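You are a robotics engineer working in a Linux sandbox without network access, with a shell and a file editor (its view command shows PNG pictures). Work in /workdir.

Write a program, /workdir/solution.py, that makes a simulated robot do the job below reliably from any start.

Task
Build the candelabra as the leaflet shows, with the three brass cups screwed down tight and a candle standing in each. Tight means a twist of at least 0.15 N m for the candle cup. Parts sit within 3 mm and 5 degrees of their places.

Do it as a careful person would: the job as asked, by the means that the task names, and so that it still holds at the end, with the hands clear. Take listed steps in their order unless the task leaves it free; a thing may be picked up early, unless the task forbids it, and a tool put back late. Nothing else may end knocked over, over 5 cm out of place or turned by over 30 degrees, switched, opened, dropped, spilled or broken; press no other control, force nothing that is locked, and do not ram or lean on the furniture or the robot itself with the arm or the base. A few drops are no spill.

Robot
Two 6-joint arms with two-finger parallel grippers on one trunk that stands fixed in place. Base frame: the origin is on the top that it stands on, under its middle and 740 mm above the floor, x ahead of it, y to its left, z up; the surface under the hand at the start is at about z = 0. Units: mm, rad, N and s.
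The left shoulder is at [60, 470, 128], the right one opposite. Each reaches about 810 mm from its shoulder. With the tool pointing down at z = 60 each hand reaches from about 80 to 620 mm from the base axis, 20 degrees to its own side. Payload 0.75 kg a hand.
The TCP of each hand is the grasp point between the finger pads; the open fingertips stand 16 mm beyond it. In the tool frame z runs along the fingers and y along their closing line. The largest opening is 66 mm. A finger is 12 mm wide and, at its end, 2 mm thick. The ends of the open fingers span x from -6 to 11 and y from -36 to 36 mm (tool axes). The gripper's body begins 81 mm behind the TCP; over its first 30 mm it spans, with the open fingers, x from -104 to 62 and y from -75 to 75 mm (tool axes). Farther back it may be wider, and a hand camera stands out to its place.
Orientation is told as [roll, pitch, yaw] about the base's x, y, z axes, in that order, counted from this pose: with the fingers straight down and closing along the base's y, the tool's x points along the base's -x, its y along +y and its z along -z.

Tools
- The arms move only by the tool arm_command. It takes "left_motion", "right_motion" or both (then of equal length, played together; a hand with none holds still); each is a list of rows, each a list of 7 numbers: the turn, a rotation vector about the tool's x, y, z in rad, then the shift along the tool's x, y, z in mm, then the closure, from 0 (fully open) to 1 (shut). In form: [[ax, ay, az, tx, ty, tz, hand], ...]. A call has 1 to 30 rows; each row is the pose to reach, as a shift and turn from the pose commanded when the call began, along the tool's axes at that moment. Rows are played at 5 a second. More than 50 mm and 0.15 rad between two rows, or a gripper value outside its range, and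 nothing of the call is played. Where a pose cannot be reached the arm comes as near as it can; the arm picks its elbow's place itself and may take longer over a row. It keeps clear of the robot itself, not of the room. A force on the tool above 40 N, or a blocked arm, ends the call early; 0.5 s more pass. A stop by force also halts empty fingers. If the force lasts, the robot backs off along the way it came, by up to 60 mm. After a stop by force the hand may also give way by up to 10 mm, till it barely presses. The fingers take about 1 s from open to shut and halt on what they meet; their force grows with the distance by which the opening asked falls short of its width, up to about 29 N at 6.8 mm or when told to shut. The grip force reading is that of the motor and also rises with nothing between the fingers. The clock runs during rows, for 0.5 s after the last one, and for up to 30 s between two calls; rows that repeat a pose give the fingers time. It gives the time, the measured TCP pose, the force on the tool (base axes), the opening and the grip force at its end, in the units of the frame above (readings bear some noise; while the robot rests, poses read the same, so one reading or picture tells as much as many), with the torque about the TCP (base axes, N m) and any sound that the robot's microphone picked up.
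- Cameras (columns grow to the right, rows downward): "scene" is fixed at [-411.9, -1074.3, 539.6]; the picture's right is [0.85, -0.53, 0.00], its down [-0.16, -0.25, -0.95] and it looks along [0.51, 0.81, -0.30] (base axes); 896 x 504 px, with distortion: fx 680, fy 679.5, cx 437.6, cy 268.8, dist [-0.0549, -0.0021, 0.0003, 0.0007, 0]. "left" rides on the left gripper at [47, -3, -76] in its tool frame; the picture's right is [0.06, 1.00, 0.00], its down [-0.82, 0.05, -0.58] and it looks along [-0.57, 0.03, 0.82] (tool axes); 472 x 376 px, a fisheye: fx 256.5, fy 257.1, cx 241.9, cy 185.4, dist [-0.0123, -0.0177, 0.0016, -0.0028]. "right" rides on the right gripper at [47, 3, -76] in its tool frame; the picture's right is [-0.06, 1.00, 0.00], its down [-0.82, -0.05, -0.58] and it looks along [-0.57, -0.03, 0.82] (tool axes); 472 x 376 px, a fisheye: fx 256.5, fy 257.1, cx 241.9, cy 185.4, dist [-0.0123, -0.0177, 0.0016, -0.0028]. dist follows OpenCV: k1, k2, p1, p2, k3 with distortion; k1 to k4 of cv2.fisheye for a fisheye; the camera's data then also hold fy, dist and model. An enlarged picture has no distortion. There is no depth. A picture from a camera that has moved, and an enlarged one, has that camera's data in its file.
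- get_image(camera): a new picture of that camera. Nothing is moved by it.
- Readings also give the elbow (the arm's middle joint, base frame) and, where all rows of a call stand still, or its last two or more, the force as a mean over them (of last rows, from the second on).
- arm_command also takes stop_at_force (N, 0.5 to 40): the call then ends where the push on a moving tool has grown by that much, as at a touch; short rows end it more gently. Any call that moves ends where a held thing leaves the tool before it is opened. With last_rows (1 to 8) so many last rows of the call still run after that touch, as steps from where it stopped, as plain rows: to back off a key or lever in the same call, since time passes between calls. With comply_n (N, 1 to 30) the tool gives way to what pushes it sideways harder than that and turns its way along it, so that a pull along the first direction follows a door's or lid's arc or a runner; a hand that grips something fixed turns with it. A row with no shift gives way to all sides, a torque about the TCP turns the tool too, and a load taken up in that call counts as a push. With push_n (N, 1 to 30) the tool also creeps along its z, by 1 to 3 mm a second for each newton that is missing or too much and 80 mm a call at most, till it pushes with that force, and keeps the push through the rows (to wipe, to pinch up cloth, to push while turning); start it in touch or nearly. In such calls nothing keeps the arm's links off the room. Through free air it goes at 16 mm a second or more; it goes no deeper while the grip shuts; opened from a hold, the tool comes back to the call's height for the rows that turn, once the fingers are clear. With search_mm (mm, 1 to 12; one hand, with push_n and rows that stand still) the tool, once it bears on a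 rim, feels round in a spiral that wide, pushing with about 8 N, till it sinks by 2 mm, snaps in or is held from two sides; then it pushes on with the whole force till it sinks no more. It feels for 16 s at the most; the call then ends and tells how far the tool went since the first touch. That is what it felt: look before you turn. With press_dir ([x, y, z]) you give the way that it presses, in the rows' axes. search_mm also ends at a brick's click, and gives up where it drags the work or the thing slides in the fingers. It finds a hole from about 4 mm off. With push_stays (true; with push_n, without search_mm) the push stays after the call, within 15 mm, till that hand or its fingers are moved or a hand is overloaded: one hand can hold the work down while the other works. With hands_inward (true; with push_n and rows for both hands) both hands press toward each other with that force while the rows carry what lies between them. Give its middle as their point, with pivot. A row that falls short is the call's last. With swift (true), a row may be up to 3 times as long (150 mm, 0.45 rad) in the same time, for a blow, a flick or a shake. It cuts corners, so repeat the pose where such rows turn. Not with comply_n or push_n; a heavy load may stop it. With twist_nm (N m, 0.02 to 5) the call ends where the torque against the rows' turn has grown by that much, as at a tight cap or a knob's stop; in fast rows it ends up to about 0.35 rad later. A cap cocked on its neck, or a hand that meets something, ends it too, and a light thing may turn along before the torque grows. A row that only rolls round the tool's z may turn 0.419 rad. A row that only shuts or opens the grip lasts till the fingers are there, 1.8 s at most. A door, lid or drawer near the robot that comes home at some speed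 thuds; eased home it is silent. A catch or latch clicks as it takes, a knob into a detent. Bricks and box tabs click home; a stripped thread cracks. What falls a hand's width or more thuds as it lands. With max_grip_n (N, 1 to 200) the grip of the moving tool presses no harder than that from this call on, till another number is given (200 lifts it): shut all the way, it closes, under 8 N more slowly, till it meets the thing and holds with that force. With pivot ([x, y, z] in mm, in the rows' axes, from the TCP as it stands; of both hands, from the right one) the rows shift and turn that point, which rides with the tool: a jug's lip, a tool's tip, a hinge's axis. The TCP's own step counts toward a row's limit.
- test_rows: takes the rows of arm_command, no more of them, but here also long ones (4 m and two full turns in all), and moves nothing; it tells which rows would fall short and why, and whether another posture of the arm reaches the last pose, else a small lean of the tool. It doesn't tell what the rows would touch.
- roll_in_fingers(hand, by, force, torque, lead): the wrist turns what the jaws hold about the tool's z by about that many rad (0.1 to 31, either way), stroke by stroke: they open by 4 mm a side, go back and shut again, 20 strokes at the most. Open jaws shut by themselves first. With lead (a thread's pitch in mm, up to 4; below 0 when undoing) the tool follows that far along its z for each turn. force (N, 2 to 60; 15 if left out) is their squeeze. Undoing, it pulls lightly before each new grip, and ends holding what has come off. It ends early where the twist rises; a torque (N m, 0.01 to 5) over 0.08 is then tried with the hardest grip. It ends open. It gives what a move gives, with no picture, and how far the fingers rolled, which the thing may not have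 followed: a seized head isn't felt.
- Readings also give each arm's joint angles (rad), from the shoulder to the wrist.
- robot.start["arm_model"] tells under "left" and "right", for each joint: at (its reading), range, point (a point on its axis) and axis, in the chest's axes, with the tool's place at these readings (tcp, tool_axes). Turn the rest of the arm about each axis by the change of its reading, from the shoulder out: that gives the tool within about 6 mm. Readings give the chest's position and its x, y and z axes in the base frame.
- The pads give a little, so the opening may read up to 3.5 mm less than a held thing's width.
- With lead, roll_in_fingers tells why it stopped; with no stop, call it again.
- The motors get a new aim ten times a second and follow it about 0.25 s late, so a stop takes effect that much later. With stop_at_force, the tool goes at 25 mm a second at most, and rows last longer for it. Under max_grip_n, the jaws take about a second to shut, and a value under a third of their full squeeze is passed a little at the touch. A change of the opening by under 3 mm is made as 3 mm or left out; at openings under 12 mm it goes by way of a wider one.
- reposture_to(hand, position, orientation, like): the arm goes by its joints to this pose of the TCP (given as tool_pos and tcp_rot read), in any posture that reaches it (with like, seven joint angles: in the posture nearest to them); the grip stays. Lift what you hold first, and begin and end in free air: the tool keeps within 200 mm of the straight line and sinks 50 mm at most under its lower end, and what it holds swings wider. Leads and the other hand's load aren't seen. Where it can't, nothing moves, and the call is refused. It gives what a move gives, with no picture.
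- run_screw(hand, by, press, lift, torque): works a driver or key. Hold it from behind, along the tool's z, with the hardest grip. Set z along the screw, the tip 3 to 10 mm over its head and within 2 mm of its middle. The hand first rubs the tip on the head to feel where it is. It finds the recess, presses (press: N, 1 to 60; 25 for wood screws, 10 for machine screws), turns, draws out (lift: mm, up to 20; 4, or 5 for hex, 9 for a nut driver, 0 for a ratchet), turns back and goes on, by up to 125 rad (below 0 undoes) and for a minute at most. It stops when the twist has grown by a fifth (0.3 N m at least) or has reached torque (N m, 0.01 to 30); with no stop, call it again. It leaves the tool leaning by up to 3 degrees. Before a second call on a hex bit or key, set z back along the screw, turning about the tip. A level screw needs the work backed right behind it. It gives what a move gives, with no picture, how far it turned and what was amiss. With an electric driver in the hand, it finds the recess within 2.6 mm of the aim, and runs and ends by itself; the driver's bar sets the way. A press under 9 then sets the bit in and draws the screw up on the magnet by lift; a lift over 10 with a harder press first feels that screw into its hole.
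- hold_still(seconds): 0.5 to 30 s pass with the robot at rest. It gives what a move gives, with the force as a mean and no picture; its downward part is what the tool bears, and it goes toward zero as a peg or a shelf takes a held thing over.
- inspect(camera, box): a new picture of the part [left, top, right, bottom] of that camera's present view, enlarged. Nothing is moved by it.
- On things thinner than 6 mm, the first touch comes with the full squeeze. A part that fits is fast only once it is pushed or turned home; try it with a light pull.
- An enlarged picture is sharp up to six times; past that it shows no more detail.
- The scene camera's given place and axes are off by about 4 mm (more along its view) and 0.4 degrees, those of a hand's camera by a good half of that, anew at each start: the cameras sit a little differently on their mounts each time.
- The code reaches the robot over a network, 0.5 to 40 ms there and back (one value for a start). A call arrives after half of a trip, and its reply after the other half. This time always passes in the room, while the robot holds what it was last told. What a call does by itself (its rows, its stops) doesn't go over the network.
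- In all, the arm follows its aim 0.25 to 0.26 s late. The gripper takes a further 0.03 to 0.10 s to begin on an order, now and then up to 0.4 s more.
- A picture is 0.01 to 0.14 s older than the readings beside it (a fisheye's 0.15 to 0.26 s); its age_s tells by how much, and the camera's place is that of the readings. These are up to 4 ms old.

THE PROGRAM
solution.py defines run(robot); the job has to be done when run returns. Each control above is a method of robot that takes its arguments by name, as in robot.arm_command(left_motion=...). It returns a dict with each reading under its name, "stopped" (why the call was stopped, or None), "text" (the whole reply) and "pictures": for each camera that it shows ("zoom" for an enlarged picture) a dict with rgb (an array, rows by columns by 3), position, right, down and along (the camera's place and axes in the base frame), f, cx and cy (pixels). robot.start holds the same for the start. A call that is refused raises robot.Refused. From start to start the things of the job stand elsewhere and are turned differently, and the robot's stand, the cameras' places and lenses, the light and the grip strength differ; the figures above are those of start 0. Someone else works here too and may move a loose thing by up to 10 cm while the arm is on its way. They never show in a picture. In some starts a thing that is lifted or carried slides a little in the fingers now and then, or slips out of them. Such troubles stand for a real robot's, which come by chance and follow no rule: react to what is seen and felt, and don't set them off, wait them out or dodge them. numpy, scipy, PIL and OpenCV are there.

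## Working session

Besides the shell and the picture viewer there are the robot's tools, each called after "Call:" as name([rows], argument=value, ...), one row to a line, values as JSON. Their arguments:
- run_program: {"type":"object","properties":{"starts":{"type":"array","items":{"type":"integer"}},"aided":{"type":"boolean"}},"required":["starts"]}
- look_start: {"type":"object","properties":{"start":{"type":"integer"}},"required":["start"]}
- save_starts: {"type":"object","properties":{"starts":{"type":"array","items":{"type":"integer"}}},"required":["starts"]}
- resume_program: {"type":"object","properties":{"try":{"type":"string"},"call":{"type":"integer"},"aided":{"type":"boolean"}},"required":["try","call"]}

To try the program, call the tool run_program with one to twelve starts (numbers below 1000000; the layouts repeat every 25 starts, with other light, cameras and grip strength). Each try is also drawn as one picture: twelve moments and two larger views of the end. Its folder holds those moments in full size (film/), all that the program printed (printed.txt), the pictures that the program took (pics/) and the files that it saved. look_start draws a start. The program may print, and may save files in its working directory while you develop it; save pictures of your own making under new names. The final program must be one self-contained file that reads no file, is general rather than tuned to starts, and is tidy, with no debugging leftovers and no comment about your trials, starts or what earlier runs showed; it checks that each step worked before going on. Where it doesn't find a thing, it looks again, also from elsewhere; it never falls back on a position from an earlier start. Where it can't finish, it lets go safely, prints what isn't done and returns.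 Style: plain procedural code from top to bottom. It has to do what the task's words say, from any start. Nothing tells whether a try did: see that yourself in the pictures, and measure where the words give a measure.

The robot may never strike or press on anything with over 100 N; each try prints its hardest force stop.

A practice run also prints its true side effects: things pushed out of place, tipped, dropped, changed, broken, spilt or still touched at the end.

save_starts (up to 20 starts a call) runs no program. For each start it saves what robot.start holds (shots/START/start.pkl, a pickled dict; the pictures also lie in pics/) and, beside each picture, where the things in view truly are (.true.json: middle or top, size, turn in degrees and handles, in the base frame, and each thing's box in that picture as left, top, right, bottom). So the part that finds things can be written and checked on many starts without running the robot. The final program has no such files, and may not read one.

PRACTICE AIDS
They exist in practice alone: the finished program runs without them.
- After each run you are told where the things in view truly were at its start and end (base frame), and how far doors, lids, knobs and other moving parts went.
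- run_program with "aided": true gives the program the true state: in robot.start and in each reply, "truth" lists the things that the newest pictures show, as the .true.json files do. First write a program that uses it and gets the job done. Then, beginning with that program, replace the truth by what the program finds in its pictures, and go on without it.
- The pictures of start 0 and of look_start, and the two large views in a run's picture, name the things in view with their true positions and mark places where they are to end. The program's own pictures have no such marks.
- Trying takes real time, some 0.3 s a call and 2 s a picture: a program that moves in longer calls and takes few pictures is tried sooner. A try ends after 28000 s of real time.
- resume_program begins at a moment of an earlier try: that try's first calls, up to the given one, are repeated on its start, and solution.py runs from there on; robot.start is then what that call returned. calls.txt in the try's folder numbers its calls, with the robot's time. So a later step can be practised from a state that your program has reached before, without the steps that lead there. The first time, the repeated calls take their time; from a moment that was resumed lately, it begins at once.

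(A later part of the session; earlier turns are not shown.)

```bash
cd /workdir; ls runs | tail -5; tail -40 runs/017_start10/log.txt; ls runs/017_start10; wc -l dev/p*.py dev/x1.py dev/dbg.py
```

```text
013_start22
014_start10
015_start10
016_start10
017_start10
[190]   offset [ 0.2  0.  -7.4] [0.2 0.5] [-0.8, -0.5, 1.6]
[192]   offset [ -0.5  -0.4 -31.3] [0.1 0.3] [3.0, 10.4, 3.1]
[194]   offset [ -0.3  -0.4 -53. ] [0.1 0.3] [0.0, 1.5, 4.1]
[194]   offset [ -0.3  -0.4 -53. ] [0.1 0.3] [0.0, 1.5, 4.1]
[195]   offset [ -0.4   0.1 -56.7] [0.1 0. ] [-0.3, 2.2, 7.3]
[198]  see#83 r foot ok q0.81 s1 sh0.7 mv[ 0.2  0.6 -0.6][-0.1  0.   0.1] d218 err[4.7 2.  0. ] true[254.0, 36.0, 83.0] tilt0 yaw-97.0
[198]  see#84 r collar ok q0.95 s0 sh1.0 mv[ 0.1 -0.3  0.1][ 0.1 -0.  -0. ] d131 err[4.6 2.8 0. ] true[254.0, 35.0, 116.0] tilt0 yaw-88.0
[198] placed collar [-0.1  0.  -0.3] [0.1 0. ]
[198] grip arm cost 2.4 17.188733853924703
[207]  see#85 r arm ok q0.76 s0 sh0.8 mv[-0.  -0.1 -0.3][ 0.  -0.1 -0. ] d147 err[ 2.9  1.9 -0.9] true[320.0, -310.0, 42.0] tilt0 yaw-90.0
[207]    home [  3.1  -8.3 -31.9] [ 0.2 -0.6  0.2]
[209]    home [-0.2 -0.7 -0.5] [ 0.  -0.1  0.2]
[209]  see#86 r arm ok q0.74 s0 sh0.8 mv[ 0.1 -0.2 -0.3][ 0.  -0.1 -0. ] d116 err[ 3.   1.8 -0.8] true[320.0, -310.0, 42.0] tilt0 yaw-90.0
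[209]    home [  3.7  -7.9 -27.6] [ 0.1 -0.2  0.1]
[211]    home [-0.1 -0.5 -1.2] [-0.   0.1 -0.1]
[211]  see#87 r arm ok q0.68 s0 sh0.9 mv[-0.1  0.1 -0.4][ 0.   0.1 -0.1] d91 err[ 3.   1.8 -0.8] true[320.0, -310.0, 42.0] tilt0 yaw-90.0
[211]    home [-0.3 -0.4 -0.8] [ 0.   0.  -0.1]
[214] gap 24.7 21.1
[214]  see#88 r arm ok q0.66 s0 sh0.7 mv[ 0.2  0.2 -0. ][ 0.3  0.7 -0.8] d90 err[ 3.2  1.9 -0.7] true[320.0, -310.0, 42.0] tilt0 yaw-89.0
[214] hold [-0.1 -0.1  0.3] [-0.2  0.3 -1.1]
[216]  see#89 r arm NO q0.41 s0 sh0.7 mv[0.  0.1 0.5][-0.4  0.1  0. ] d91 err[ 2.9  2.7 -0.3] true[318.0, -313.0, 72.0] tilt1 yaw-83.0
[216] hold [-0.1 -0.1  0.3] [-0.2  0.3 -1.1]
[223]  see#90 r foot ok q0.63 s0 sh0.8 mv[-0.4  0.4  0.1][-0.  -0.1 -0.1] d264 err[4.8 2.  0. ] true[254.0, 36.0, 83.0] tilt0 yaw-97.0
[223]  see#91 r foot ok q0.72 s0 sh0.9 mv[0.1 0.1 0. ][-0. -0. -0.] d130 err[4.8 2.  0. ] true[254.0, 36.0, 83.0] tilt0 yaw-97.0
[223]  see#92 r arm NO q0.37 s0 sh0.7 mv[0.  0.1 0.6][-0.4  0.1  0.1] d91 err[4.7 2.5 0.3] true[252.0, 35.0, 196.0] tilt0 yaw32.0
left offsets [-11.2   0.1  -2.2  66.   10.  -17.9] [ 1.1 -3.  -1.8] cam [-0.7 -1.6  0.9]
right offsets [ 25.    5.1  -5.7 -99.1  11.7 -56.7] [ 2.8  8.3 -2.1] cam [-3.9  0.9  4.9]
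foot [259.   38.1   0. ] [-0.1 -0. ]
pan [249.3 267.6  10.9] [ 0. -0.]
pan [248.6 437.4  10.6] [0. 0.]
pan [275.3 345.9  10.9] [ 0. -0.]
cup [333.  268.1  11.5] [-0.  0.]
cup [332.4 437.6  11.2] [0. 0.]
cup [332.7 352.8  11.4] [-0.1  0. ]
stem [258.9  37.9  34. ] [-0. -0.]
arm [256.7  37.5 194.3] [0.2 0.1]
collar [258.7  38.1 108.8] [0. 0.]
candle [ 418.6 -343.9    7.2] [-0.  -0.1]
candle [ 419.  -283.5    7.2] [ 0.  -0.1]
candle [ 418.7 -283.6   -2.8] [ 0.1 -0.1]
calls.txt
ck_1.1.pkl
ck_114.4.pkl
dev.pkl
film
film.png
log.txt
pics
printed.txt
solution.py
v001.jpg
v002.jpg
v003.jpg
v004.jpg
v005.jpg
v006.jpg
v007.jpg
v008.jpg
v009.jpg
v010.jpg
v011.jpg
v012.jpg
v013.jpg
v014.jpg
v015.jpg
v016.jpg
v017.jpg
v018.jpg
v019.jpg
v020.jpg
v021.jpg
v022.jpg
v023.jpg
v024.jpg
v025.jpg
v026.jpg
v027.jpg
v028.jpg
v029.jpg
v030.jpg
v031.jpg
v032.jpg
v033.jpg
v034.jpg
v035.jpg
v036.jpg
v037.jpg
v038.jpg
v039.jpg
v040.jpg
v041.jpg
v042.jpg
v043.jpg
v044.jpg
v045.jpg
v046.jpg
v047.jpg
v048.jpg
v049.jpg
v050.jpg
v051.jpg
v052.jpg
v053.jpg
v054.jpg
v055.jpg
v056.jpg
v057.jpg
v058.jpg
v059.jpg
v060.jpg
v061.jpg
v062.jpg
v063.jpg
v064.jpg
v065.jpg
v066.jpg
v067.jpg
v068.jpg
v069.jpg
v070.jpg
v071.jpg
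v072.jpg
v073.jpg
v074.jpg
v075.jpg
v076.jpg
v077.jpg
v078.jpg
v079.jpg
v080.jpg
v081.jpg
v082.jpg
v083.jpg
v084.jpg
v085.jpg
v086.jpg
v087.jpg
v088.jpg
v089.jpg
v090.jpg
v091.jpg
v092.jpg
  145 dev/p1.py
  150 dev/p1_old.py
  208 dev/p2.py
  284 dev/p3.py
  270 dev/p4.py
  109 dev/p5.py
  240 dev/p6.py
   20 dev/plot.py
   96 dev/prof.py
   62 dev/x1.py
  101 dev/dbg.py
 1685 total
```

```bash
cd /workdir; cat dev/p1.py dev/p2.py dev/p3.py
```

```text
import time

import cv2
import numpy as np
from scipy.spatial.transform import Rotation

UP = np.array([0.0, 0.0, 1.0])

# ---------------------------------------------------------------- the kit's shapes

# Sections of the turned parts in mm. A row: radius, height, the line seen at that corner, the outline of
# the side that follows (0 none, 1 any contrast, 2 china on a warmer ground) and that side's colour
# (0 unseen, 1 brass, 2 china, 3 blue).
SECTIONS = {
    'foot': [(0, 0, 0, 0, 0), (62, 0, 1, 1, 1), (62, 5.9, 1, 1, 1), (59.8, 7.2, 2, 2, 2), (58, 13, 0, 2, 2),
             (55.9, 17.4, 0, 2, 2), (48.2, 23.4, 0, 2, 2), (40.1, 28.2, 0, 2, 2), (30, 31.8, 0, 2, 2),
             (18, 34, 0, 0, 2), (4, 34, 0, 0, 0), (0, 34, 0, 0, 0)],
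    'rod': [(0, 34, 0, 0, 0), (4, 34, 1, 1, 0), (4, 153, 1, 0, 0), (3.9, 153.1, 0, 1, 0), (3.9, 163.2, 0, 1, 0),
            (3, 166, 1, 0, 0), (0, 166, 0, 0, 0)],
    'stem': [(4.8, 2, 0, 0, 0), (5.7, 0, 0, 0, 0), (17, 0, 1, 1, 2), (17, 4, 1, 1, 2), (13, 8, 0, 2, 2),
             (17.5, 13.3, 0, 2, 2), (21.7, 19.8, 0, 2, 2), (25.1, 28.2, 0, 2, 2), (26.1, 35.5, 0, 2, 2),
             (24.8, 44.6, 0, 2, 2), (21.4, 52, 0, 2, 2), (16.3, 57.8, 0, 2, 2), (12, 61.3, 0, 1, 2),
             (12, 69.5, 0, 1, 2), (14, 72, 1, 1, 2), (14, 75, 1, 0, 2), (5.7, 75, 1, 0, 0), (4.8, 73, 0, 0, 0)],
    'collar': [(4.8, 2, 0, 0, 0), (5.5, 0, 0, 0, 0), (11, 0, 1, 1, 1), (14, 3, 1, 1, 1), (14, 11, 1, 1, 1),
               (11, 14, 1, 0, 1), (5.5, 14, 1, 0, 0), (4.8, 12, 0, 0, 0)],
    'hub': [(4.8, 2, 0, 0, 0), (5.5, 0, 0, 0, 0), (11, 0, 1, 1, 1), (13, 2, 1, 1, 1), (13, 28, 1, 1, 1),
            (11, 30, 1, 0, 1), (5.5, 30, 1, 0, 0), (4.8, 28, 1, 0, 0)],
    'stud': [(0, -12, 0, 0, 0), (5, -12, 1, 1, 1), (11, -4, 1, 1, 1), (11, 0, 1, 0, 1), (3.8, 0, 1, 1, 1),
             (3.8, 11, 0, 1, 1), (2.9, 13, 1, 0, 1), (0, 13, 0, 0, 0)],
    'tube': [(0, -5.5, 0, 0, 0), (4, -5.5, 0, 0, 0), (4, -5, 0, 0, 0), (4, -4.9, 0, 1, 1), (4, 4.9, 0, 0, 0),
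             (4, 5.5, 0, 0, 0), (0, 5.5, 0, 0, 0)],
    'pan': [(4.4, 0, 0, 0, 0), (13.3, 0, 1, 1, 0), (13.9, 2.4, 0, 1, 0), (24.6, 5.8, 0, 1, 3), (26, 7.5, 0, 1, 3),
            (26, 13, 1, 0, 3), (23.9, 13, 1, 0, 3), (22.4, 8.4, 1, 0, 2), (13, 5.6, 0, 0, 2), (4.4, 5.4, 1, 0, 0)],
    'cup': [(3.4, 9, 0, 0, 0), (3.4, 0, 0, 0, 0), (8.8, 0, 1, 1, 1), (8.8, 2.5, 0, 1, 1), (7.6, 5, 0, 1, 1),
            (7.6, 9, 0, 1, 1), (14, 12, 1, 1, 1), (14, 32, 0, 1, 1), (15, 33, 1, 1, 1), (15, 36, 1, 0, 1),
            (12.7, 36, 1, 0, 1), (11, 34, 1, 0, 1), (11, 15, 1, 0, 1), (0, 15, 0, 0, 0), (0, 9, 0, 0, 0)],
    'candle': [(0, 0, 0, 0, 0), (9.5, 0, 1, 1, 3), (10.5, 1.5, 0, 1, 3), (10.5, 117.5, 0, 1, 3), (8, 132.5, 0, 1, 3),
               (2.8, 140, 1, 0, 3), (0, 140, 0, 0, 0)],
}
# The middle line of a branch of the brass arm (out from the hub, height), and the seats of its studs.
BRANCH = np.array([(13, 14.5), (24, 16.4), (33.3, 12.4), (41.9, 2), (49.8, -9.3), (58.6, -17.6), (67.7, -20.4),
                   (78.2, -17), (86.3, -9.5), (90, 1)])
STUDS = np.array([(90.0, 0, 14), (-90.0, 0, 14)])


def turn(vector):
    return Rotation.from_rotvec(vector).as_matrix()


def turn_of(matrix):
    return Rotation.from_matrix(matrix).as_rotvec()


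def unit(v):
    return v / np.maximum(np.linalg.norm(v, axis=-1, keepdims=True), 1e-9)


def skew(v):
    return np.array([[0, -v[2], v[1]], [v[2], 0, -v[0]], [-v[1], v[0], 0]])


def make_shape(section):
    """A section with its sides' directions, and its solid both as a mask of 8 cells a mm and as a stack of discs."""
    rows = np.array(section, float)
    low = rows[:, 1].min() - 1
    mask = np.zeros((int((rows[:, 1].max() + 2 - low) * 8), int((rows[:, 0].max() + 2) * 8)), np.uint8)
    cv2.fillPoly(mask, [np.int32(np.round((rows[:, :2] - [0, low]) * 128))], 1, shift=4)
    mask = cv2.erode(mask, np.ones((5, 5), np.uint8), borderType=cv2.BORDER_REPLICATE)
    side = np.roll(rows[:, :2], -1, 0) - rows[:, :2]
    slabs = [(max(r, r + dr), z, z + dz) for (r, z), (dr, dz) in zip(rows[:, :2], side) if dz > 0.9]
    return dict(rows=rows, side=side, normal=unit(side[:, ::-1] * [1, -1]), mask=mask > 0, low=low, slabs=slabs,
                middle=UP * (rows[:, 1].max() + rows[:, 1].min()) / 2,
                radius=np.hypot(rows[:, 0].max(), np.ptp(rows[:, 1]) / 2))


def make_parts(kind):
    """The turned shapes that a thing consists of, each with its place and axes in the thing."""
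    if kind != 'arm':
        return [(make_shape(SECTIONS[name]), np.zeros(3), np.eye(3)) for name in ([kind, 'rod'] if kind == 'foot' else [kind])]
    hub, stud, tube = (make_shape(SECTIONS[name]) for name in ('hub', 'stud', 'tube'))
    parts = [(hub, np.zeros(3), np.eye(3))] + [(stud, seat, np.eye(3)) for seat in STUDS]
    for sign in (1, -1):
        for (x, z), (dx, dz) in zip((BRANCH[1:] + BRANCH[:-1]) / 2, np.diff(BRANCH, axis=0)):
            parts.append((tube, np.array([sign * x, 0, z]), turn([0, np.arctan2(sign * dx, dz), 0])))
    return parts


PARTS = {kind: make_parts(kind) for kind in ('foot', 'stem', 'collar', 'arm', 'pan', 'cup', 'candle')}


def hidden(shape, points, eye):
    """Which points the shape hides from the eye (all in the shape's frame)."""
    ray = unit(eye - points)
    near = ((shape['middle'] - points) * ray).sum(1)
    half = shape['radius'] ** 2 - ((shape['middle'] - points) ** 2).sum(1) + near ** 2
    result = np.zeros(len(points), bool)
    k = np.flatnonzero((half > 0) & (near > -shape['radius']))
    first = np.maximum(near[k] - np.sqrt(half[k]), 0.3)
    last = np.clip(near[k] + np.sqrt(half[k]), first, np.linalg.norm(eye - points[k], axis=1))
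    steps = first[:, None] + (last - first)[:, None] * np.linspace(0, 1, int(min(90, 3 * shape['radius'])))
    x, y, z = (points[k, i, None] + ray[k, i, None] * steps for i in range(3))
    mask = shape['mask']
    column = np.minimum((np.hypot(x, y) * 8 + 0.5).astype(int), mask.shape[1] - 1)
    row = np.clip(((z - shape['low']) * 8 + 0.5).astype(int), 0, mask.shape[0] - 1)
    result[k] = mask[row, column].any(1)
    return result


def outline(shape, eye, step):
    """Samples of a shape as the eye sees it. A row: point, tangent, outward normal, kind (1, 2: an edge; below 0: a colour)."""
    rows, side, normal = shape['rows'], shape['side'], shape['normal']
    far, bearing = np.hypot(eye[0], eye[1]), np.arctan2(eye[1], eye[0])
    found = []

    def add(i, part, angle, along_side, kind, outward):
        part, angle = np.broadcast_arrays(part, angle)
        c, s, one = np.cos(angle), np.sin(angle), np.ones(len(angle))
        r, z = (rows[i, :2] + side[i] * part[:, None]).T
        tangent = [side[i, 0] * c, side[i, 0] * s, side[i, 1] * one] if along_side else [-s, c, 0 * one]
        found.append(np.c_[r * c, r * s, z, *tangent, outward[0] * c, outward[0] * s, outward[1] * one, kind * one])

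    def facing(i, angle):
        return normal[i, 0] * (far * np.cos(angle - bearing) - rows[i, 0]) + normal[i, 1] * (eye[2] - rows[i, 1]) > 0

    for i, (r, z, line, edge, colour) in enumerate(rows):
        length = np.hypot(*side[i])
        if r > 0:
            count = int(max(12, 2 * np.pi * r / step))
            angle = bearing + (np.arange(count) + 0.5) * 2 * np.pi / count
            before, after = facing(i - 1, angle), facing(i, angle)
            kind = line or edge or rows[i - 1, 3]
            convex = normal[i - 1] @ side[i] < 0
            if kind:
                add(i, 0.0, angle[((before != after) & convex) | (before & after & (line > 0))], False, kind, normal[i - 1] + normal[i])
        if edge and abs(normal[i, 0]) > 1e-3 and length > 0.4 * step:
            cosine = (r - normal[i, 1] * (eye[2] - z) / normal[i, 0]) / max(far, 1e-6)
            count = max(1, round(length / step))
            for sign in (1, -1) if abs(cosine) < 1 else ():
                add(i, (np.arange(count) + 0.5) / count, bearing + sign * np.arccos(cosine), True, edge, normal[i])
        count = int(length * np.pi * (2 * r + side[i, 0]) / (3 * step) ** 2) if colour else 0
        if count:
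            part, angle = (np.arange(count) + 0.5) / count, np.arange(count) * 2.4
            front = facing(i, angle)
            add(i, part[front], angle[front], False, -colour, normal[i])
    return np.vstack(found)


# ---------------------------------------------------------------- the arms' geometry

SHOULDERS = {'left': np.array([60.0, 470, 128]), 'right': np.array([60.0, -470, 128])}
MIRRORS = {'left': np.array([-1, 1, 1, -1, 1, -1]), 'right': np.ones(6)}
ELBOW, FOREARM, WRIST = np.array([59.55, 0, 300]), 300.0, 199.72
LOWEST = np.array([-2.95, -1.75, 0.1, -2.95, -1.75, -2.95])
HIGHEST = np.array([2.95, 1.18, 2.9, 2.95, 2.14, 2.95])
DOWN = np.diag([-1.0, 1, -1])


def about_y(angle):
    c, s = np.cos(angle), np.sin(angle)
    return np.array([[c, 0, s], [0, 1, 0], [-s, 0, c]])


def about_z(angle):
    c, s = np.cos(angle), np.sin(angle)
    return np.array([[c, -s, 0], [s, c, 0], [0, 0, 1]])


def chain(side, q):
    """The tool's place and axes at joint angles q, and a point on each joint's axis and that axis."""
    upper = about_z(q[0]) @ about_y(q[1])
    fore = upper @ about_y(q[2])
    palm = fore @ about_z(q[3]) @ about_y(q[4])
    shoulder = SHOULDERS[side]
    elbow = shoulder + upper @ ELBOW
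    wrist = elbow + fore[:, 2] * FOREARM
    return (wrist + palm[:, 2] * WRIST, palm @ about_z(q[5]), np.array([shoulder, shoulder, elbow, wrist, wrist, wrist]),
            np.array([UP, upper[:, 1], fore[:, 1], fore[:, 2], palm[:, 1], palm[:, 2]]))


def solve(side, place, axes, near):
    """The joint angles for a tool pose, with the wrist bent as at near; None where it is out of reach."""
    wrist = place - WRIST * axes[:, 2] - SHOULDERS[side]
    upper, crank = np.linalg.norm(ELBOW), np.arctan2(ELBOW[0], ELBOW[2])
    cosine = (wrist @ wrist - upper ** 2 - FOREARM ** 2) / (2 * upper * FOREARM)
    if abs(cosine) > 1:
        return None
    bend = np.arccos(cosine)
    waist = np.arctan2(wrist[1], wrist[0])
    lift = np.arctan2(np.hypot(*wrist[:2]), wrist[2]) - np.arctan2(FOREARM * np.sin(bend), upper + FOREARM * cosine) - crank
    m = (about_z(waist) @ about_y(lift + bend + crank)).T @ axes
    both = [np.array([waist, lift, bend + crank, np.arctan2(s * m[1, 2], s * m[0, 2]), s * np.arccos(np.clip(m[2, 2], -1, 1)),
                      np.arctan2(s * m[2, 1], -s * m[2, 0])]) for s in (1, -1)]
    return min(both, key=lambda q: np.abs(q - near)[3:5].sum())


# ---------------------------------------------------------------- what the robot believes

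# One Kalman filter holds every uncertain quantity: for each hand its joints' offsets (fixed ones and
# ones that wander with the posture) and the shift of its base, and the pose of each camera and thing
# in the frame of whatever carries it (a hand, another thing or the table).
state = {}
hands = {}
things = []
WANDER = 0.0015


def enlist(entry, sigmas):
    size = len(state['cov'])
    state['cov'] = np.pad(state['cov'], (0, len(sigmas)))
    entry['at'] = slice(size, size + len(sigmas))
    state['cov'][entry['at'], entry['at']] = np.diag(np.square(sigmas))
    state['entries'].append(entry)
    return entry


def true_joints(hand, q):
    return q + hand['error'][:6] + hand['error'][6:12]


def lever(place, axes):
    """Maps a small shift and turn of a frame at place, given along axes, to a twist about the base's origin."""
    return np.block([[axes, skew(place) @ axes], [np.zeros((3, 3)), axes]])


def pose_of(frame):
    """A frame's place and axes in the base frame."""
    if frame is None:
        return np.zeros(3), np.eye(3)
    if 'joints' in frame:
        place, axes = chain(frame['side'], true_joints(frame, frame['joints']))[:2]
        return place + frame['error'][12:], axes
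    place, axes = pose_of(frame['on'])
    return place + axes @ frame['place'], axes @ frame['axes']


def slopes_of(frame):
    """How a frame's pose depends on the filter's quantities."""
    if frame is None:
        return np.zeros((6, len(state['cov'])))
    if 'joints' in frame:
        points, axes = chain(frame['side'], true_joints(frame, frame['joints']))[2:]
        twists = np.r_[np.cross(points + frame['error'][12:], axes).T, axes.T]
        slopes = slopes_of(None)
        slopes[:, frame['at']] = np.c_[twists, twists, np.eye(6, 3)]
        return slopes
    slopes = slopes_of(frame['on'])
    slopes[:, frame['at']] += lever(pose_of(frame)[0], pose_of(frame['on'])[1])
    return slopes


def relative(frame, other, point=np.zeros(3)):
    """A point of frame and frame's axes as seen from other, with their slopes."""
    (place, axes), (origin, view) = pose_of(frame), pose_of(other)
    place = place + axes @ point
    slopes = np.linalg.solve(lever(place, view), slopes_of(frame) - slopes_of(other))
    return view.T @ (place - origin), view.T @ axes, slopes


def amend(change):
    for entry in state['entries']:
        step = change[entry['at']]
        if 'joints' in entry:
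            entry['error'] = entry['error'] + step
        else:
            entry['place'], entry['axes'] = entry['place'] + step[:3], turn(step[3:]) @ entry['axes']


def learn(frame, other, point, place, axes, weights, extra=0.0):
    """Takes in that frame's point and axes were found at place and axes as seen from other; weights whiten that."""
    total, carry = np.zeros(len(state['cov'])), np.eye(len(state['cov']))
    for _ in range(3):
        now, now_axes, slopes = relative(frame, other, point)
        slopes = weights @ slopes @ carry
        miss = weights @ np.r_[place - now, turn_of(axes @ now_axes.T)] + extra + slopes @ total
        spread = state['cov'] @ slopes.T
        gain = np.linalg.solve(slopes @ spread + np.eye(len(weights)), spread.T).T
        amend(gain @ miss - total)
        total = gain @ miss
        for at in (entry['at'].start for entry in state['entries'] if entry.get('on', entry) is None):
            carry[at:at + 3, at + 3:at + 6] = -skew(total[at:at + 3])
    cov = carry @ (state['cov'] - gain @ spread.T) @ carry.T
    state['cov'] = (cov + cov.T) / 2


def loosen(thing, sigmas, axes=np.eye(3), about=None):
    """Allows for an unseen shift and turn of a thing, along axes and about a point in the frame of what carries it."""
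    spread = lever(np.zeros(3) if about is None else about - thing['place'], axes) * sigmas
    state['cov'][thing['at'], thing['at']] += spread @ spread.T


def settle(thing, on, place, axes, sigmas):
    """Says anew where a thing is, forgetting what was known of it."""
    thing.update(on=on, place=np.array(place, float), axes=axes)
    state['cov'][thing['at']] = 0
    state['cov'][:, thing['at']] = 0
    loosen(thing, sigmas)


def hand_over(thing, on):
    """From now on the thing moves with another carrier."""
    place, axes, slopes = relative(thing, on)
    change = np.eye(len(state['cov']))
    change[thing['at']] = slopes
    state['cov'] = change @ state['cov'] @ change.T
    thing.update(on=on, place=place, axes=axes)
< truncated lines 306-374 >
....8, 1.1, 0]], np.float32).T
    picture['fields'] = {}
    return picture


def take_picture(hand, points):
    """An enlarged picture of some points (in the camera's frame), or None where they are out of view."""
    lens = hand['lens']
    aside = np.linalg.norm(points[:, :2], axis=1, keepdims=True)
    at = unit(points[:, :2]) * np.arctan2(aside, points[:, 2:]) * lens['f'] + [lens['cx'], lens['cy']]
    size = np.array(lens['rgb'].shape[1::-1])
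    low, high = np.clip(at.min(0), 0, size), np.clip(at.max(0), 0, size)
    if (high - low).min() < 15:
        return None
    time.sleep(max(0.0, state.pop('unsettled', 0.0)))
    picture = state['robot'].inspect(camera=hand['side'], box=[*map(float, low), *map(float, high)])['pictures']['zoom']
    axes = camera_axes(picture) @ hand['mount'][1].T
    q = solve(hand['side'], picture['position'] - axes @ hand['mount'][0], axes, hand['joints'])
    if q is not None and np.abs(q - hand['joints']).max() < 0.05:
        note_joints(hand, q)
    return prepare(hand, picture)


def field(picture, blur):
    """Edge directions and colours of a picture, blurred, with a rim of zeros."""
    fields = picture['fields']
    if not fields:
        gx, gy = (cv2.Sobel(picture['plain'], -1, dx, 1 - dx) / 8 for dx in (1, 0))
        twice = (gx * gx - gy * gy).sum(2) + 2j * (gx * gy).sum(2)
        strength = np.sqrt(np.abs(twice)) + 1e-6
        twice /= strength ** 2
        clear = np.clip((strength - 1.5) / 6, 0, 1)
        china = gx[..., 1] + 1j * gy[..., 1]
        china *= np.clip((np.abs(china) - 5) / 10, 0, 1) / (np.abs(china) + 1e-6)
        waves = [clear * twice, clear * twice ** 2, china]
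        layers = np.dstack([part(wave) for wave in waves for part in (np.real, np.imag)] + [picture['colours']])
        fields[0] = np.pad(layers * picture['clear'][..., None], ((1, 1), (1, 1), (0, 0))).astype(np.float32)
    if blur not in fields:
        fields[blur] = cv2.GaussianBlur(fields[0], (0, 0), blur)
        fields[blur][..., :6] *= max(1.0, blur / 1.5) ** 0.7
        fields[blur][[0, -1]] = fields[blur][:, [0, -1]] = 0
    return fields[blur]


def sample(picture, thing, place, axes, others=()):
    """The visible samples of a thing at a pose in the camera's frame: points, normals in the picture and kinds."""
    own = [(shape, place + axes @ offset, axes @ turned) for shape, offset, turned in PARTS[thing['kind']]]
    half = np.array(picture['clear'].shape[::-1]) / 2
    rows = []
    for shape, origin, turned in own:
        found = outline(shape, -turned.T @ origin, max(0.5, 5 * np.linalg.norm(origin + turned @ shape['middle']) / picture['f']))
        found[:, :9] = (found[:, :9].reshape(-1, 3) @ turned.T).reshape(-1, 9)
        found[:, :3] += origin
        rows.append(found)
    rows = np.vstack(rows)
    rows = rows[((rows[:, :3] - place) @ axes[:, 2] > thing['sunk']) & (rows[:, 2] > 15)
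                & (np.abs(pixels(picture, rows[:, :3]) - half) < 1.4 * half).all(1)]
    for shape, origin, turned in own:
        rows = rows[~hidden(shape, (rows[:, :3] - origin) @ turned, -turned.T @ origin)]
    for shape, origin, turned in others:
        behind = np.where((rows[:, 9:] == 2) & (shape['rows'][:, 4] == 2).any(), 3, 1)
        rows = rows[~hidden(shape, (rows[:, :3] * behind - origin) @ turned, -turned.T @ origin)]
    at = pixels(picture, rows[:, :3])
    normal = unit(pixels(picture, rows[:, :3] + 0.01 * unit(rows[:, 3:6])) - at)[:, ::-1] * [-1, 1]
    outward = pixels(picture, rows[:, :3] + 0.01 * rows[:, 6:9]) - at
    return rows[:, :3], normal * np.where((outward * normal).sum(1) < 0, -1, 1)[:, None], rows[:, 9].astype(int)


def in_view(picture, at, margin=4):
    inside = ((at >= margin) & (at < np.array(picture['clear'].shape[::-1]) - margin - 1)).all(-1)
    index = np.where(inside[..., None], at + 0.5, 0).astype(int)
    return inside & picture['clear'][index[..., 1], index[..., 0]], index


def search(picture, samples, cov, finest, count, budget=5000):
    """The best shifts of some samples within three sigmas of cov, and their scores."""
    points, normal, kind = samples
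    edges, colours = np.flatnonzero(kind > 0), np.flatnonzero(kind < 0)
    chosen = np.r_[edges[::len(edges) // 130 + 1], colours[::len(colours) // 30 + 1]]
    points, kind, wave = points[chosen], kind[chosen], normal[chosen] @ [1, 1j]
    waves = [0.7 * wave ** 2 * (kind == 1), 0.3 * wave ** 4 * (kind == 1), -wave * (kind == 2)]
    weights = np.c_[np.array([part(w) for w in waves for part in (np.real, np.imag)]).T / max(1, (kind > 0).sum()),
                    0.4 * (kind[:, None] == [-1, -2, -3]) / max(1, (kind < 0).sum())].astype(np.float32)
    middle = points.mean(0)
    scale = picture['f'] / middle[2]
    ray = unit(middle)
    extent = np.linalg.norm(np.cross(points - middle, ray), axis=1).mean()
    stretch = np.eye(3) + np.outer(ray, ray) * (np.linalg.norm(middle) / max(extent, 3.0) - 1)
    squeeze = np.linalg.inv(stretch)
    spreads, directions = np.linalg.eigh(squeeze @ cov @ squeeze.T)
    ranges, basis = 3 * np.sqrt(np.maximum(spreads, 1e-6)), stretch @ directions
    step = max(finest, 1.5 / scale)
    while np.prod(2 * np.round(ranges / step) + 1) > budget:
        step *= 1.15

    def scores(shifts):
        layers = field(picture, 2 ** max(0, round(2 * np.log2(0.6 * step * scale)) / 2))
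        index = np.clip(pixels(picture, points + (shifts @ basis.T)[..., None, :]) + 1.5, 0, np.array(layers.shape[1::-1]) - 1).astype(int)
        return np.einsum('...pk,pk->...', layers[index[..., 1], index[..., 0]], weights)

    grid = np.stack(np.meshgrid(*[np.arange(-n, n + 1) for n in np.round(ranges / step)]), -1).reshape(-1, 3) * step
    value, best = scores(grid), []
    while len(best) < 3 * count and value.max() > -9:
        best.append(grid[value.argmax()])
        value[np.abs(grid - best[-1]).max(1) < 1.5 * step] = -9
    best, around = np.array(best), np.stack(np.meshgrid(*[[-1, 0, 1]] * 3), -1).reshape(-1, 3)
    while step > 1.4 * max(finest, 1.2 / scale):
        step /= 1.6
        tries = np.clip(best[:, None] + around * step, -ranges - step, ranges + step)
        best = tries[np.arange(len(best)), scores(tries).argmax(1)]
    value, found = scores(best), []
    for k in np.argsort(-value):
        if all(np.abs(best[k] - best[j]).max() > step for j in found):
            found.append(k)
    return best[found[:count]] @ basis.T, value[found[:count]]


def find_edges(picture, at, normal, kind, reach):
    """For each sample, how far along its normal the likeliest edge lies and how clear that edge is."""
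    offsets = np.arange(-np.ceil(reach) - 2, np.ceil(reach) + 3)
    tangent = normal[:, ::-1] * [-1, 1]
    strips = [cv2.remap(picture['plain'], ((at + side * tangent)[:, None] + normal[:, None] * offsets[:, None]).astype(np.float32),
                        None, cv2.INTER_LINEAR, borderMode=cv2.BORDER_REPLICATE) for side in (-1.5, 0, 1.5)]
    mean = sum(strips) / 3
    across, along = (mean[:, :-2] - mean[:, 2:]) / 2, (strips[2] - strips[0])[:, 2:-2] / 3
    china = (kind == 2)[:, None]
    slope = np.where(china, np.maximum(across[..., 1] - 2, 0), np.linalg.norm(across, axis=2))
    askew = np.where(china, np.abs(along[..., 1]) / 2, np.linalg.norm(along, axis=2))
    middle = slope[:, 1:-1]
    peak = (middle >= slope[:, :-2]) & (middle > slope[:, 2:])
    offset = offsets[2:-2] + peak * 0.5 * (slope[:, :-2] - slope[:, 2:]) / np.minimum(slope[:, :-2] - 2 * middle + slope[:, 2:], -1e-6)
    clear = peak * np.clip((middle - 1) / 4, 0, 1) * np.clip(1.3 - 2 * askew / np.maximum(middle, 1e-3), 0, 1)
    best = (clear * (1 + 0.15 * np.log1p(middle)) * np.exp(-0.5 * (offset / (0.6 * reach)) ** 2)).argmax(1)
    each = np.arange(len(at))
    return offset[each, best], clear[each, best]


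def fit(picture, samples, centre, move, prior, reaches):
    """Refines the shift and turn (about centre) that lays samples on the picture's edges."""
    points, normal, kind = samples
    tolerance = max(1.0, 0.22 * picture['f'] / max(centre[2], 40))
    for reach in reaches:
        moved = (points - centre) @ turn(move[3:]).T + centre + move[:3]
        at = pixels(picture, moved)
        seen, index = in_view(picture, at)
        use = seen & (kind > 0)
        if use.sum() < 25:
            return None
        q, n = moved[use], normal[use]
        offset, clear = find_edges(picture, at[use], n, kind[use], reach * tolerance)
        slopes = picture['f'] / q[:, 2:] * np.c_[n, -(n * q[:, :2]).sum(1) / q[:, 2]]
        slopes = np.c_[slopes, np.cross(q - centre - move[:3], slopes)]
        step, sigma = np.zeros(6), 0.25 * reach * tolerance
        for _ in range(4):
            weight = clear / (1 + ((offset - slopes @ step) / sigma) ** 2) ** 2 / sigma ** 2 * min(0.15, 25 / use.sum())
            information, pull = slopes.T @ (slopes * weight[:, None]), slopes.T @ (weight * offset)
            step = np.linalg.solve(information + prior, pull - prior @ move)
        move = np.r_[move[:3] + step[:3], turn_of(turn(step[3:]) @ turn(move[3:]))]
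    hits = np.exp(-((offset - slopes @ step) / (1.1 * tolerance)) ** 4) * np.clip(clear * 4, 0, 1)
    tinted = seen & (kind < 0)
    colour = (picture['colours'][index[tinted, 1], index[tinted, 0], -kind[tinted] - 1].sum() + 2) / (tinted.sum() + 3)
    quality = hits.sum() / (use.sum() + 8) * min(1.0, 0.25 + colour * 1.4)
    return dict(move=move, information=information, pull=pull - information @ step, quality=quality,
                share=use.sum() / (kind > 0).sum(), surprise=move @ prior @ move, hits=hits, at=at[use])


def solids(frame, which):
    """The turned shapes of some things, as seen from a frame."""
    origin, view = pose_of(frame)
    found = []
    for thing in which:
        place, axes = pose_of(thing)
        found += [(shape, view.T @ (place + axes @ offset - origin), view.T @ axes @ turned) for shape, offset, turned in PARTS[thing['kind']]]
    return found


def middle_of(thing):
    return PARTS[thing['kind']][0][0]['middle']


def first_guesses(picture, samples, centre, cov, extent):
    """Likely shifts and turns of some samples about centre, and how rough they are in mm."""
    spreads, turns = np.linalg.eigh(cov[3:, 3:])
    along = cov[:, 3:] @ turns[:, -1] / spreads[-1]
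    count = min(6, int(np.sqrt(spreads[-1]) * extent))
    step = 2.5 * np.sqrt(spreads[-1]) / (count + 0.5)
    rest = cov - np.outer(along, along) * (spreads[-1] - (step / 2) ** 2) * (count > 0)
    wobble = 0.4 * extent * np.sqrt(np.linalg.eigvalsh(rest[3:, 3:])[-2:].mean())
    guesses = []
    for k in range(-count, count + 1):
        move = along * k * step
        turned = (samples[0] - centre) @ turn(move[3:]).T + centre + move[:3]
        shifts, scores = search(picture, (turned, *samples[1:]), rest[:3, :3] + 0.5 * np.eye(3), wobble, 2 if count else 4, 2500 if count else 5000)
        guesses += [(score - 0.02 * (k / (count + 0.5)) ** 2, move + rest[:, :3] @ np.linalg.solve(rest[:3, :3], shift))
                    for shift, score in zip(shifts, scores)]
    return [move for _, move in sorted(guesses, key=lambda guess: -guess[0])[:4 + count // 2]], wobble


def match(hand, picture, thing, point):
    """The best fit of a thing in a picture of one of its points, near where it is believed to be."""
    centre, axes, slopes = relative(thing, hand['camera'], point)
    if thing['kind'] != 'arm':
        slopes[3:] -= np.outer(axes[:, 2], axes[:, 2] @ slopes[3:])
    cov = slopes @ state['cov'] @ slopes.T + np.diag([0.3] * 3 + [0.003] * 3) ** 2
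    others = solids(hand['camera'], [other for other in things if other is not thing])
    samples = sample(picture, thing, centre - axes @ point, axes, others if np.trace(cov[:3, :3]) < 15 ** 2 else ())
    if (samples[2] > 0).sum() < 25:
        return None
    extent = np.sqrt(((samples[0] - centre) ** 2).sum(1).mean())
    moves, wobble = first_guesses(picture, samples, centre, cov, extent)
    prior, wide = np.linalg.inv(cov * 2), np.clip(3 * wobble * picture['f'] / max(centre[2], 40), 4, 14)

    def best_of(fits):
        return max(filter(None, fits), key=lambda f: f['quality'] * min(1, 0.6 + f['share']) - 0.003 * f['surprise'], default=None)

    def resample(move):
        turned = turn(move[3:]) @ axes
        points, normal, kind = sample(picture, thing, centre + move[:3] - turned @ point, turned, others)
        return (points - centre - move[:3]) @ turn(move[3:]) + centre, normal, kind

    best = best_of([fit(picture, resample(move) if np.linalg.norm(move * [1, 1, 1, 80, 80, 80]) > 5 else samples, centre, move, prior,
                        (wide, 0.7 * wide, 4, 3, 2)) for move in moves])
    if best is None:
        return None
    samples = resample(best['move'])
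    depth = np.r_[unit(centre), 0, 0, 0] * 1.5 * centre[2] * np.linalg.norm(centre) / picture['f'] / extent
    best = best_of([fit(picture, samples, centre, best['move'] + k * depth, prior, (3, 2.5, 2, 2)) for k in (0, -1, 1, -2, 2)])
    if best is not None:
        best.update(point=point, place=centre + best['move'][:3], axes=turn(best['move'][3:]) @ axes)
    return best


def accept(hand, thing, found):
    """Takes a fit into the filter, with an allowance for the errors that all its edges share."""
    values, vectors = np.linalg.eigh(found['information'])
    values = np.maximum(values, 1e-9)
    weights = np.sqrt(values)[:, None] * vectors.T
    ray, far = unit(found['place']), np.linalg.norm(found['place'])
    shared = np.diag([0.05 + 0.0004 * far] * 3 + [0.002] * 3) ** 2
    shared[:3, :3] += np.outer(ray, ray) * (0.004 * far) ** 2
    whiten = np.linalg.inv(np.linalg.cholesky(np.eye(6) + weights @ shared @ weights.T))
    learn(thing, hand['camera'], found['point'], found['place'], found['axes'], whiten @ weights,
          whiten @ (vectors.T @ found['pull'] / np.sqrt(values)))


def picture_of(hand, thing, point, reach):
    centre, axes, slopes = relative(thing, hand['camera'], point)
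    margin = 5 + 3 * np.sqrt(np.linalg.eigvalsh((slopes @ state['cov'] @ slopes.T)[:3, :3]))[1]
    corners = np.r_[np.eye(3), -np.eye(3)]
    points = [origin + turned[:, 2] * z + corners * (r + margin) for shape, origin, turned in solids(hand['camera'], [thing])
              for r, *ends in shape['slabs'] for z in ends]
    return take_picture(hand, centre + corners * (reach + margin) if reach else np.vstack(points)) if centre[2] > 20 else None


def see(hand, thing, point=None, reach=0):
    """Looks at a thing, or at what lies within reach of one of its points, and learns from it where it is found as expected."""
    point = middle_of(thing) if point is None else point
    picture = picture_of(hand, thing, point, reach)
    found = picture and match(hand, picture, thing, point)
    good = bool(found) and found['quality'] > 0.47 and found['surprise'] < 25
    trace('see', hand, thing, picture, found, good)  #DEV
    if good:
        accept(hand, thing, found)
    return good
```

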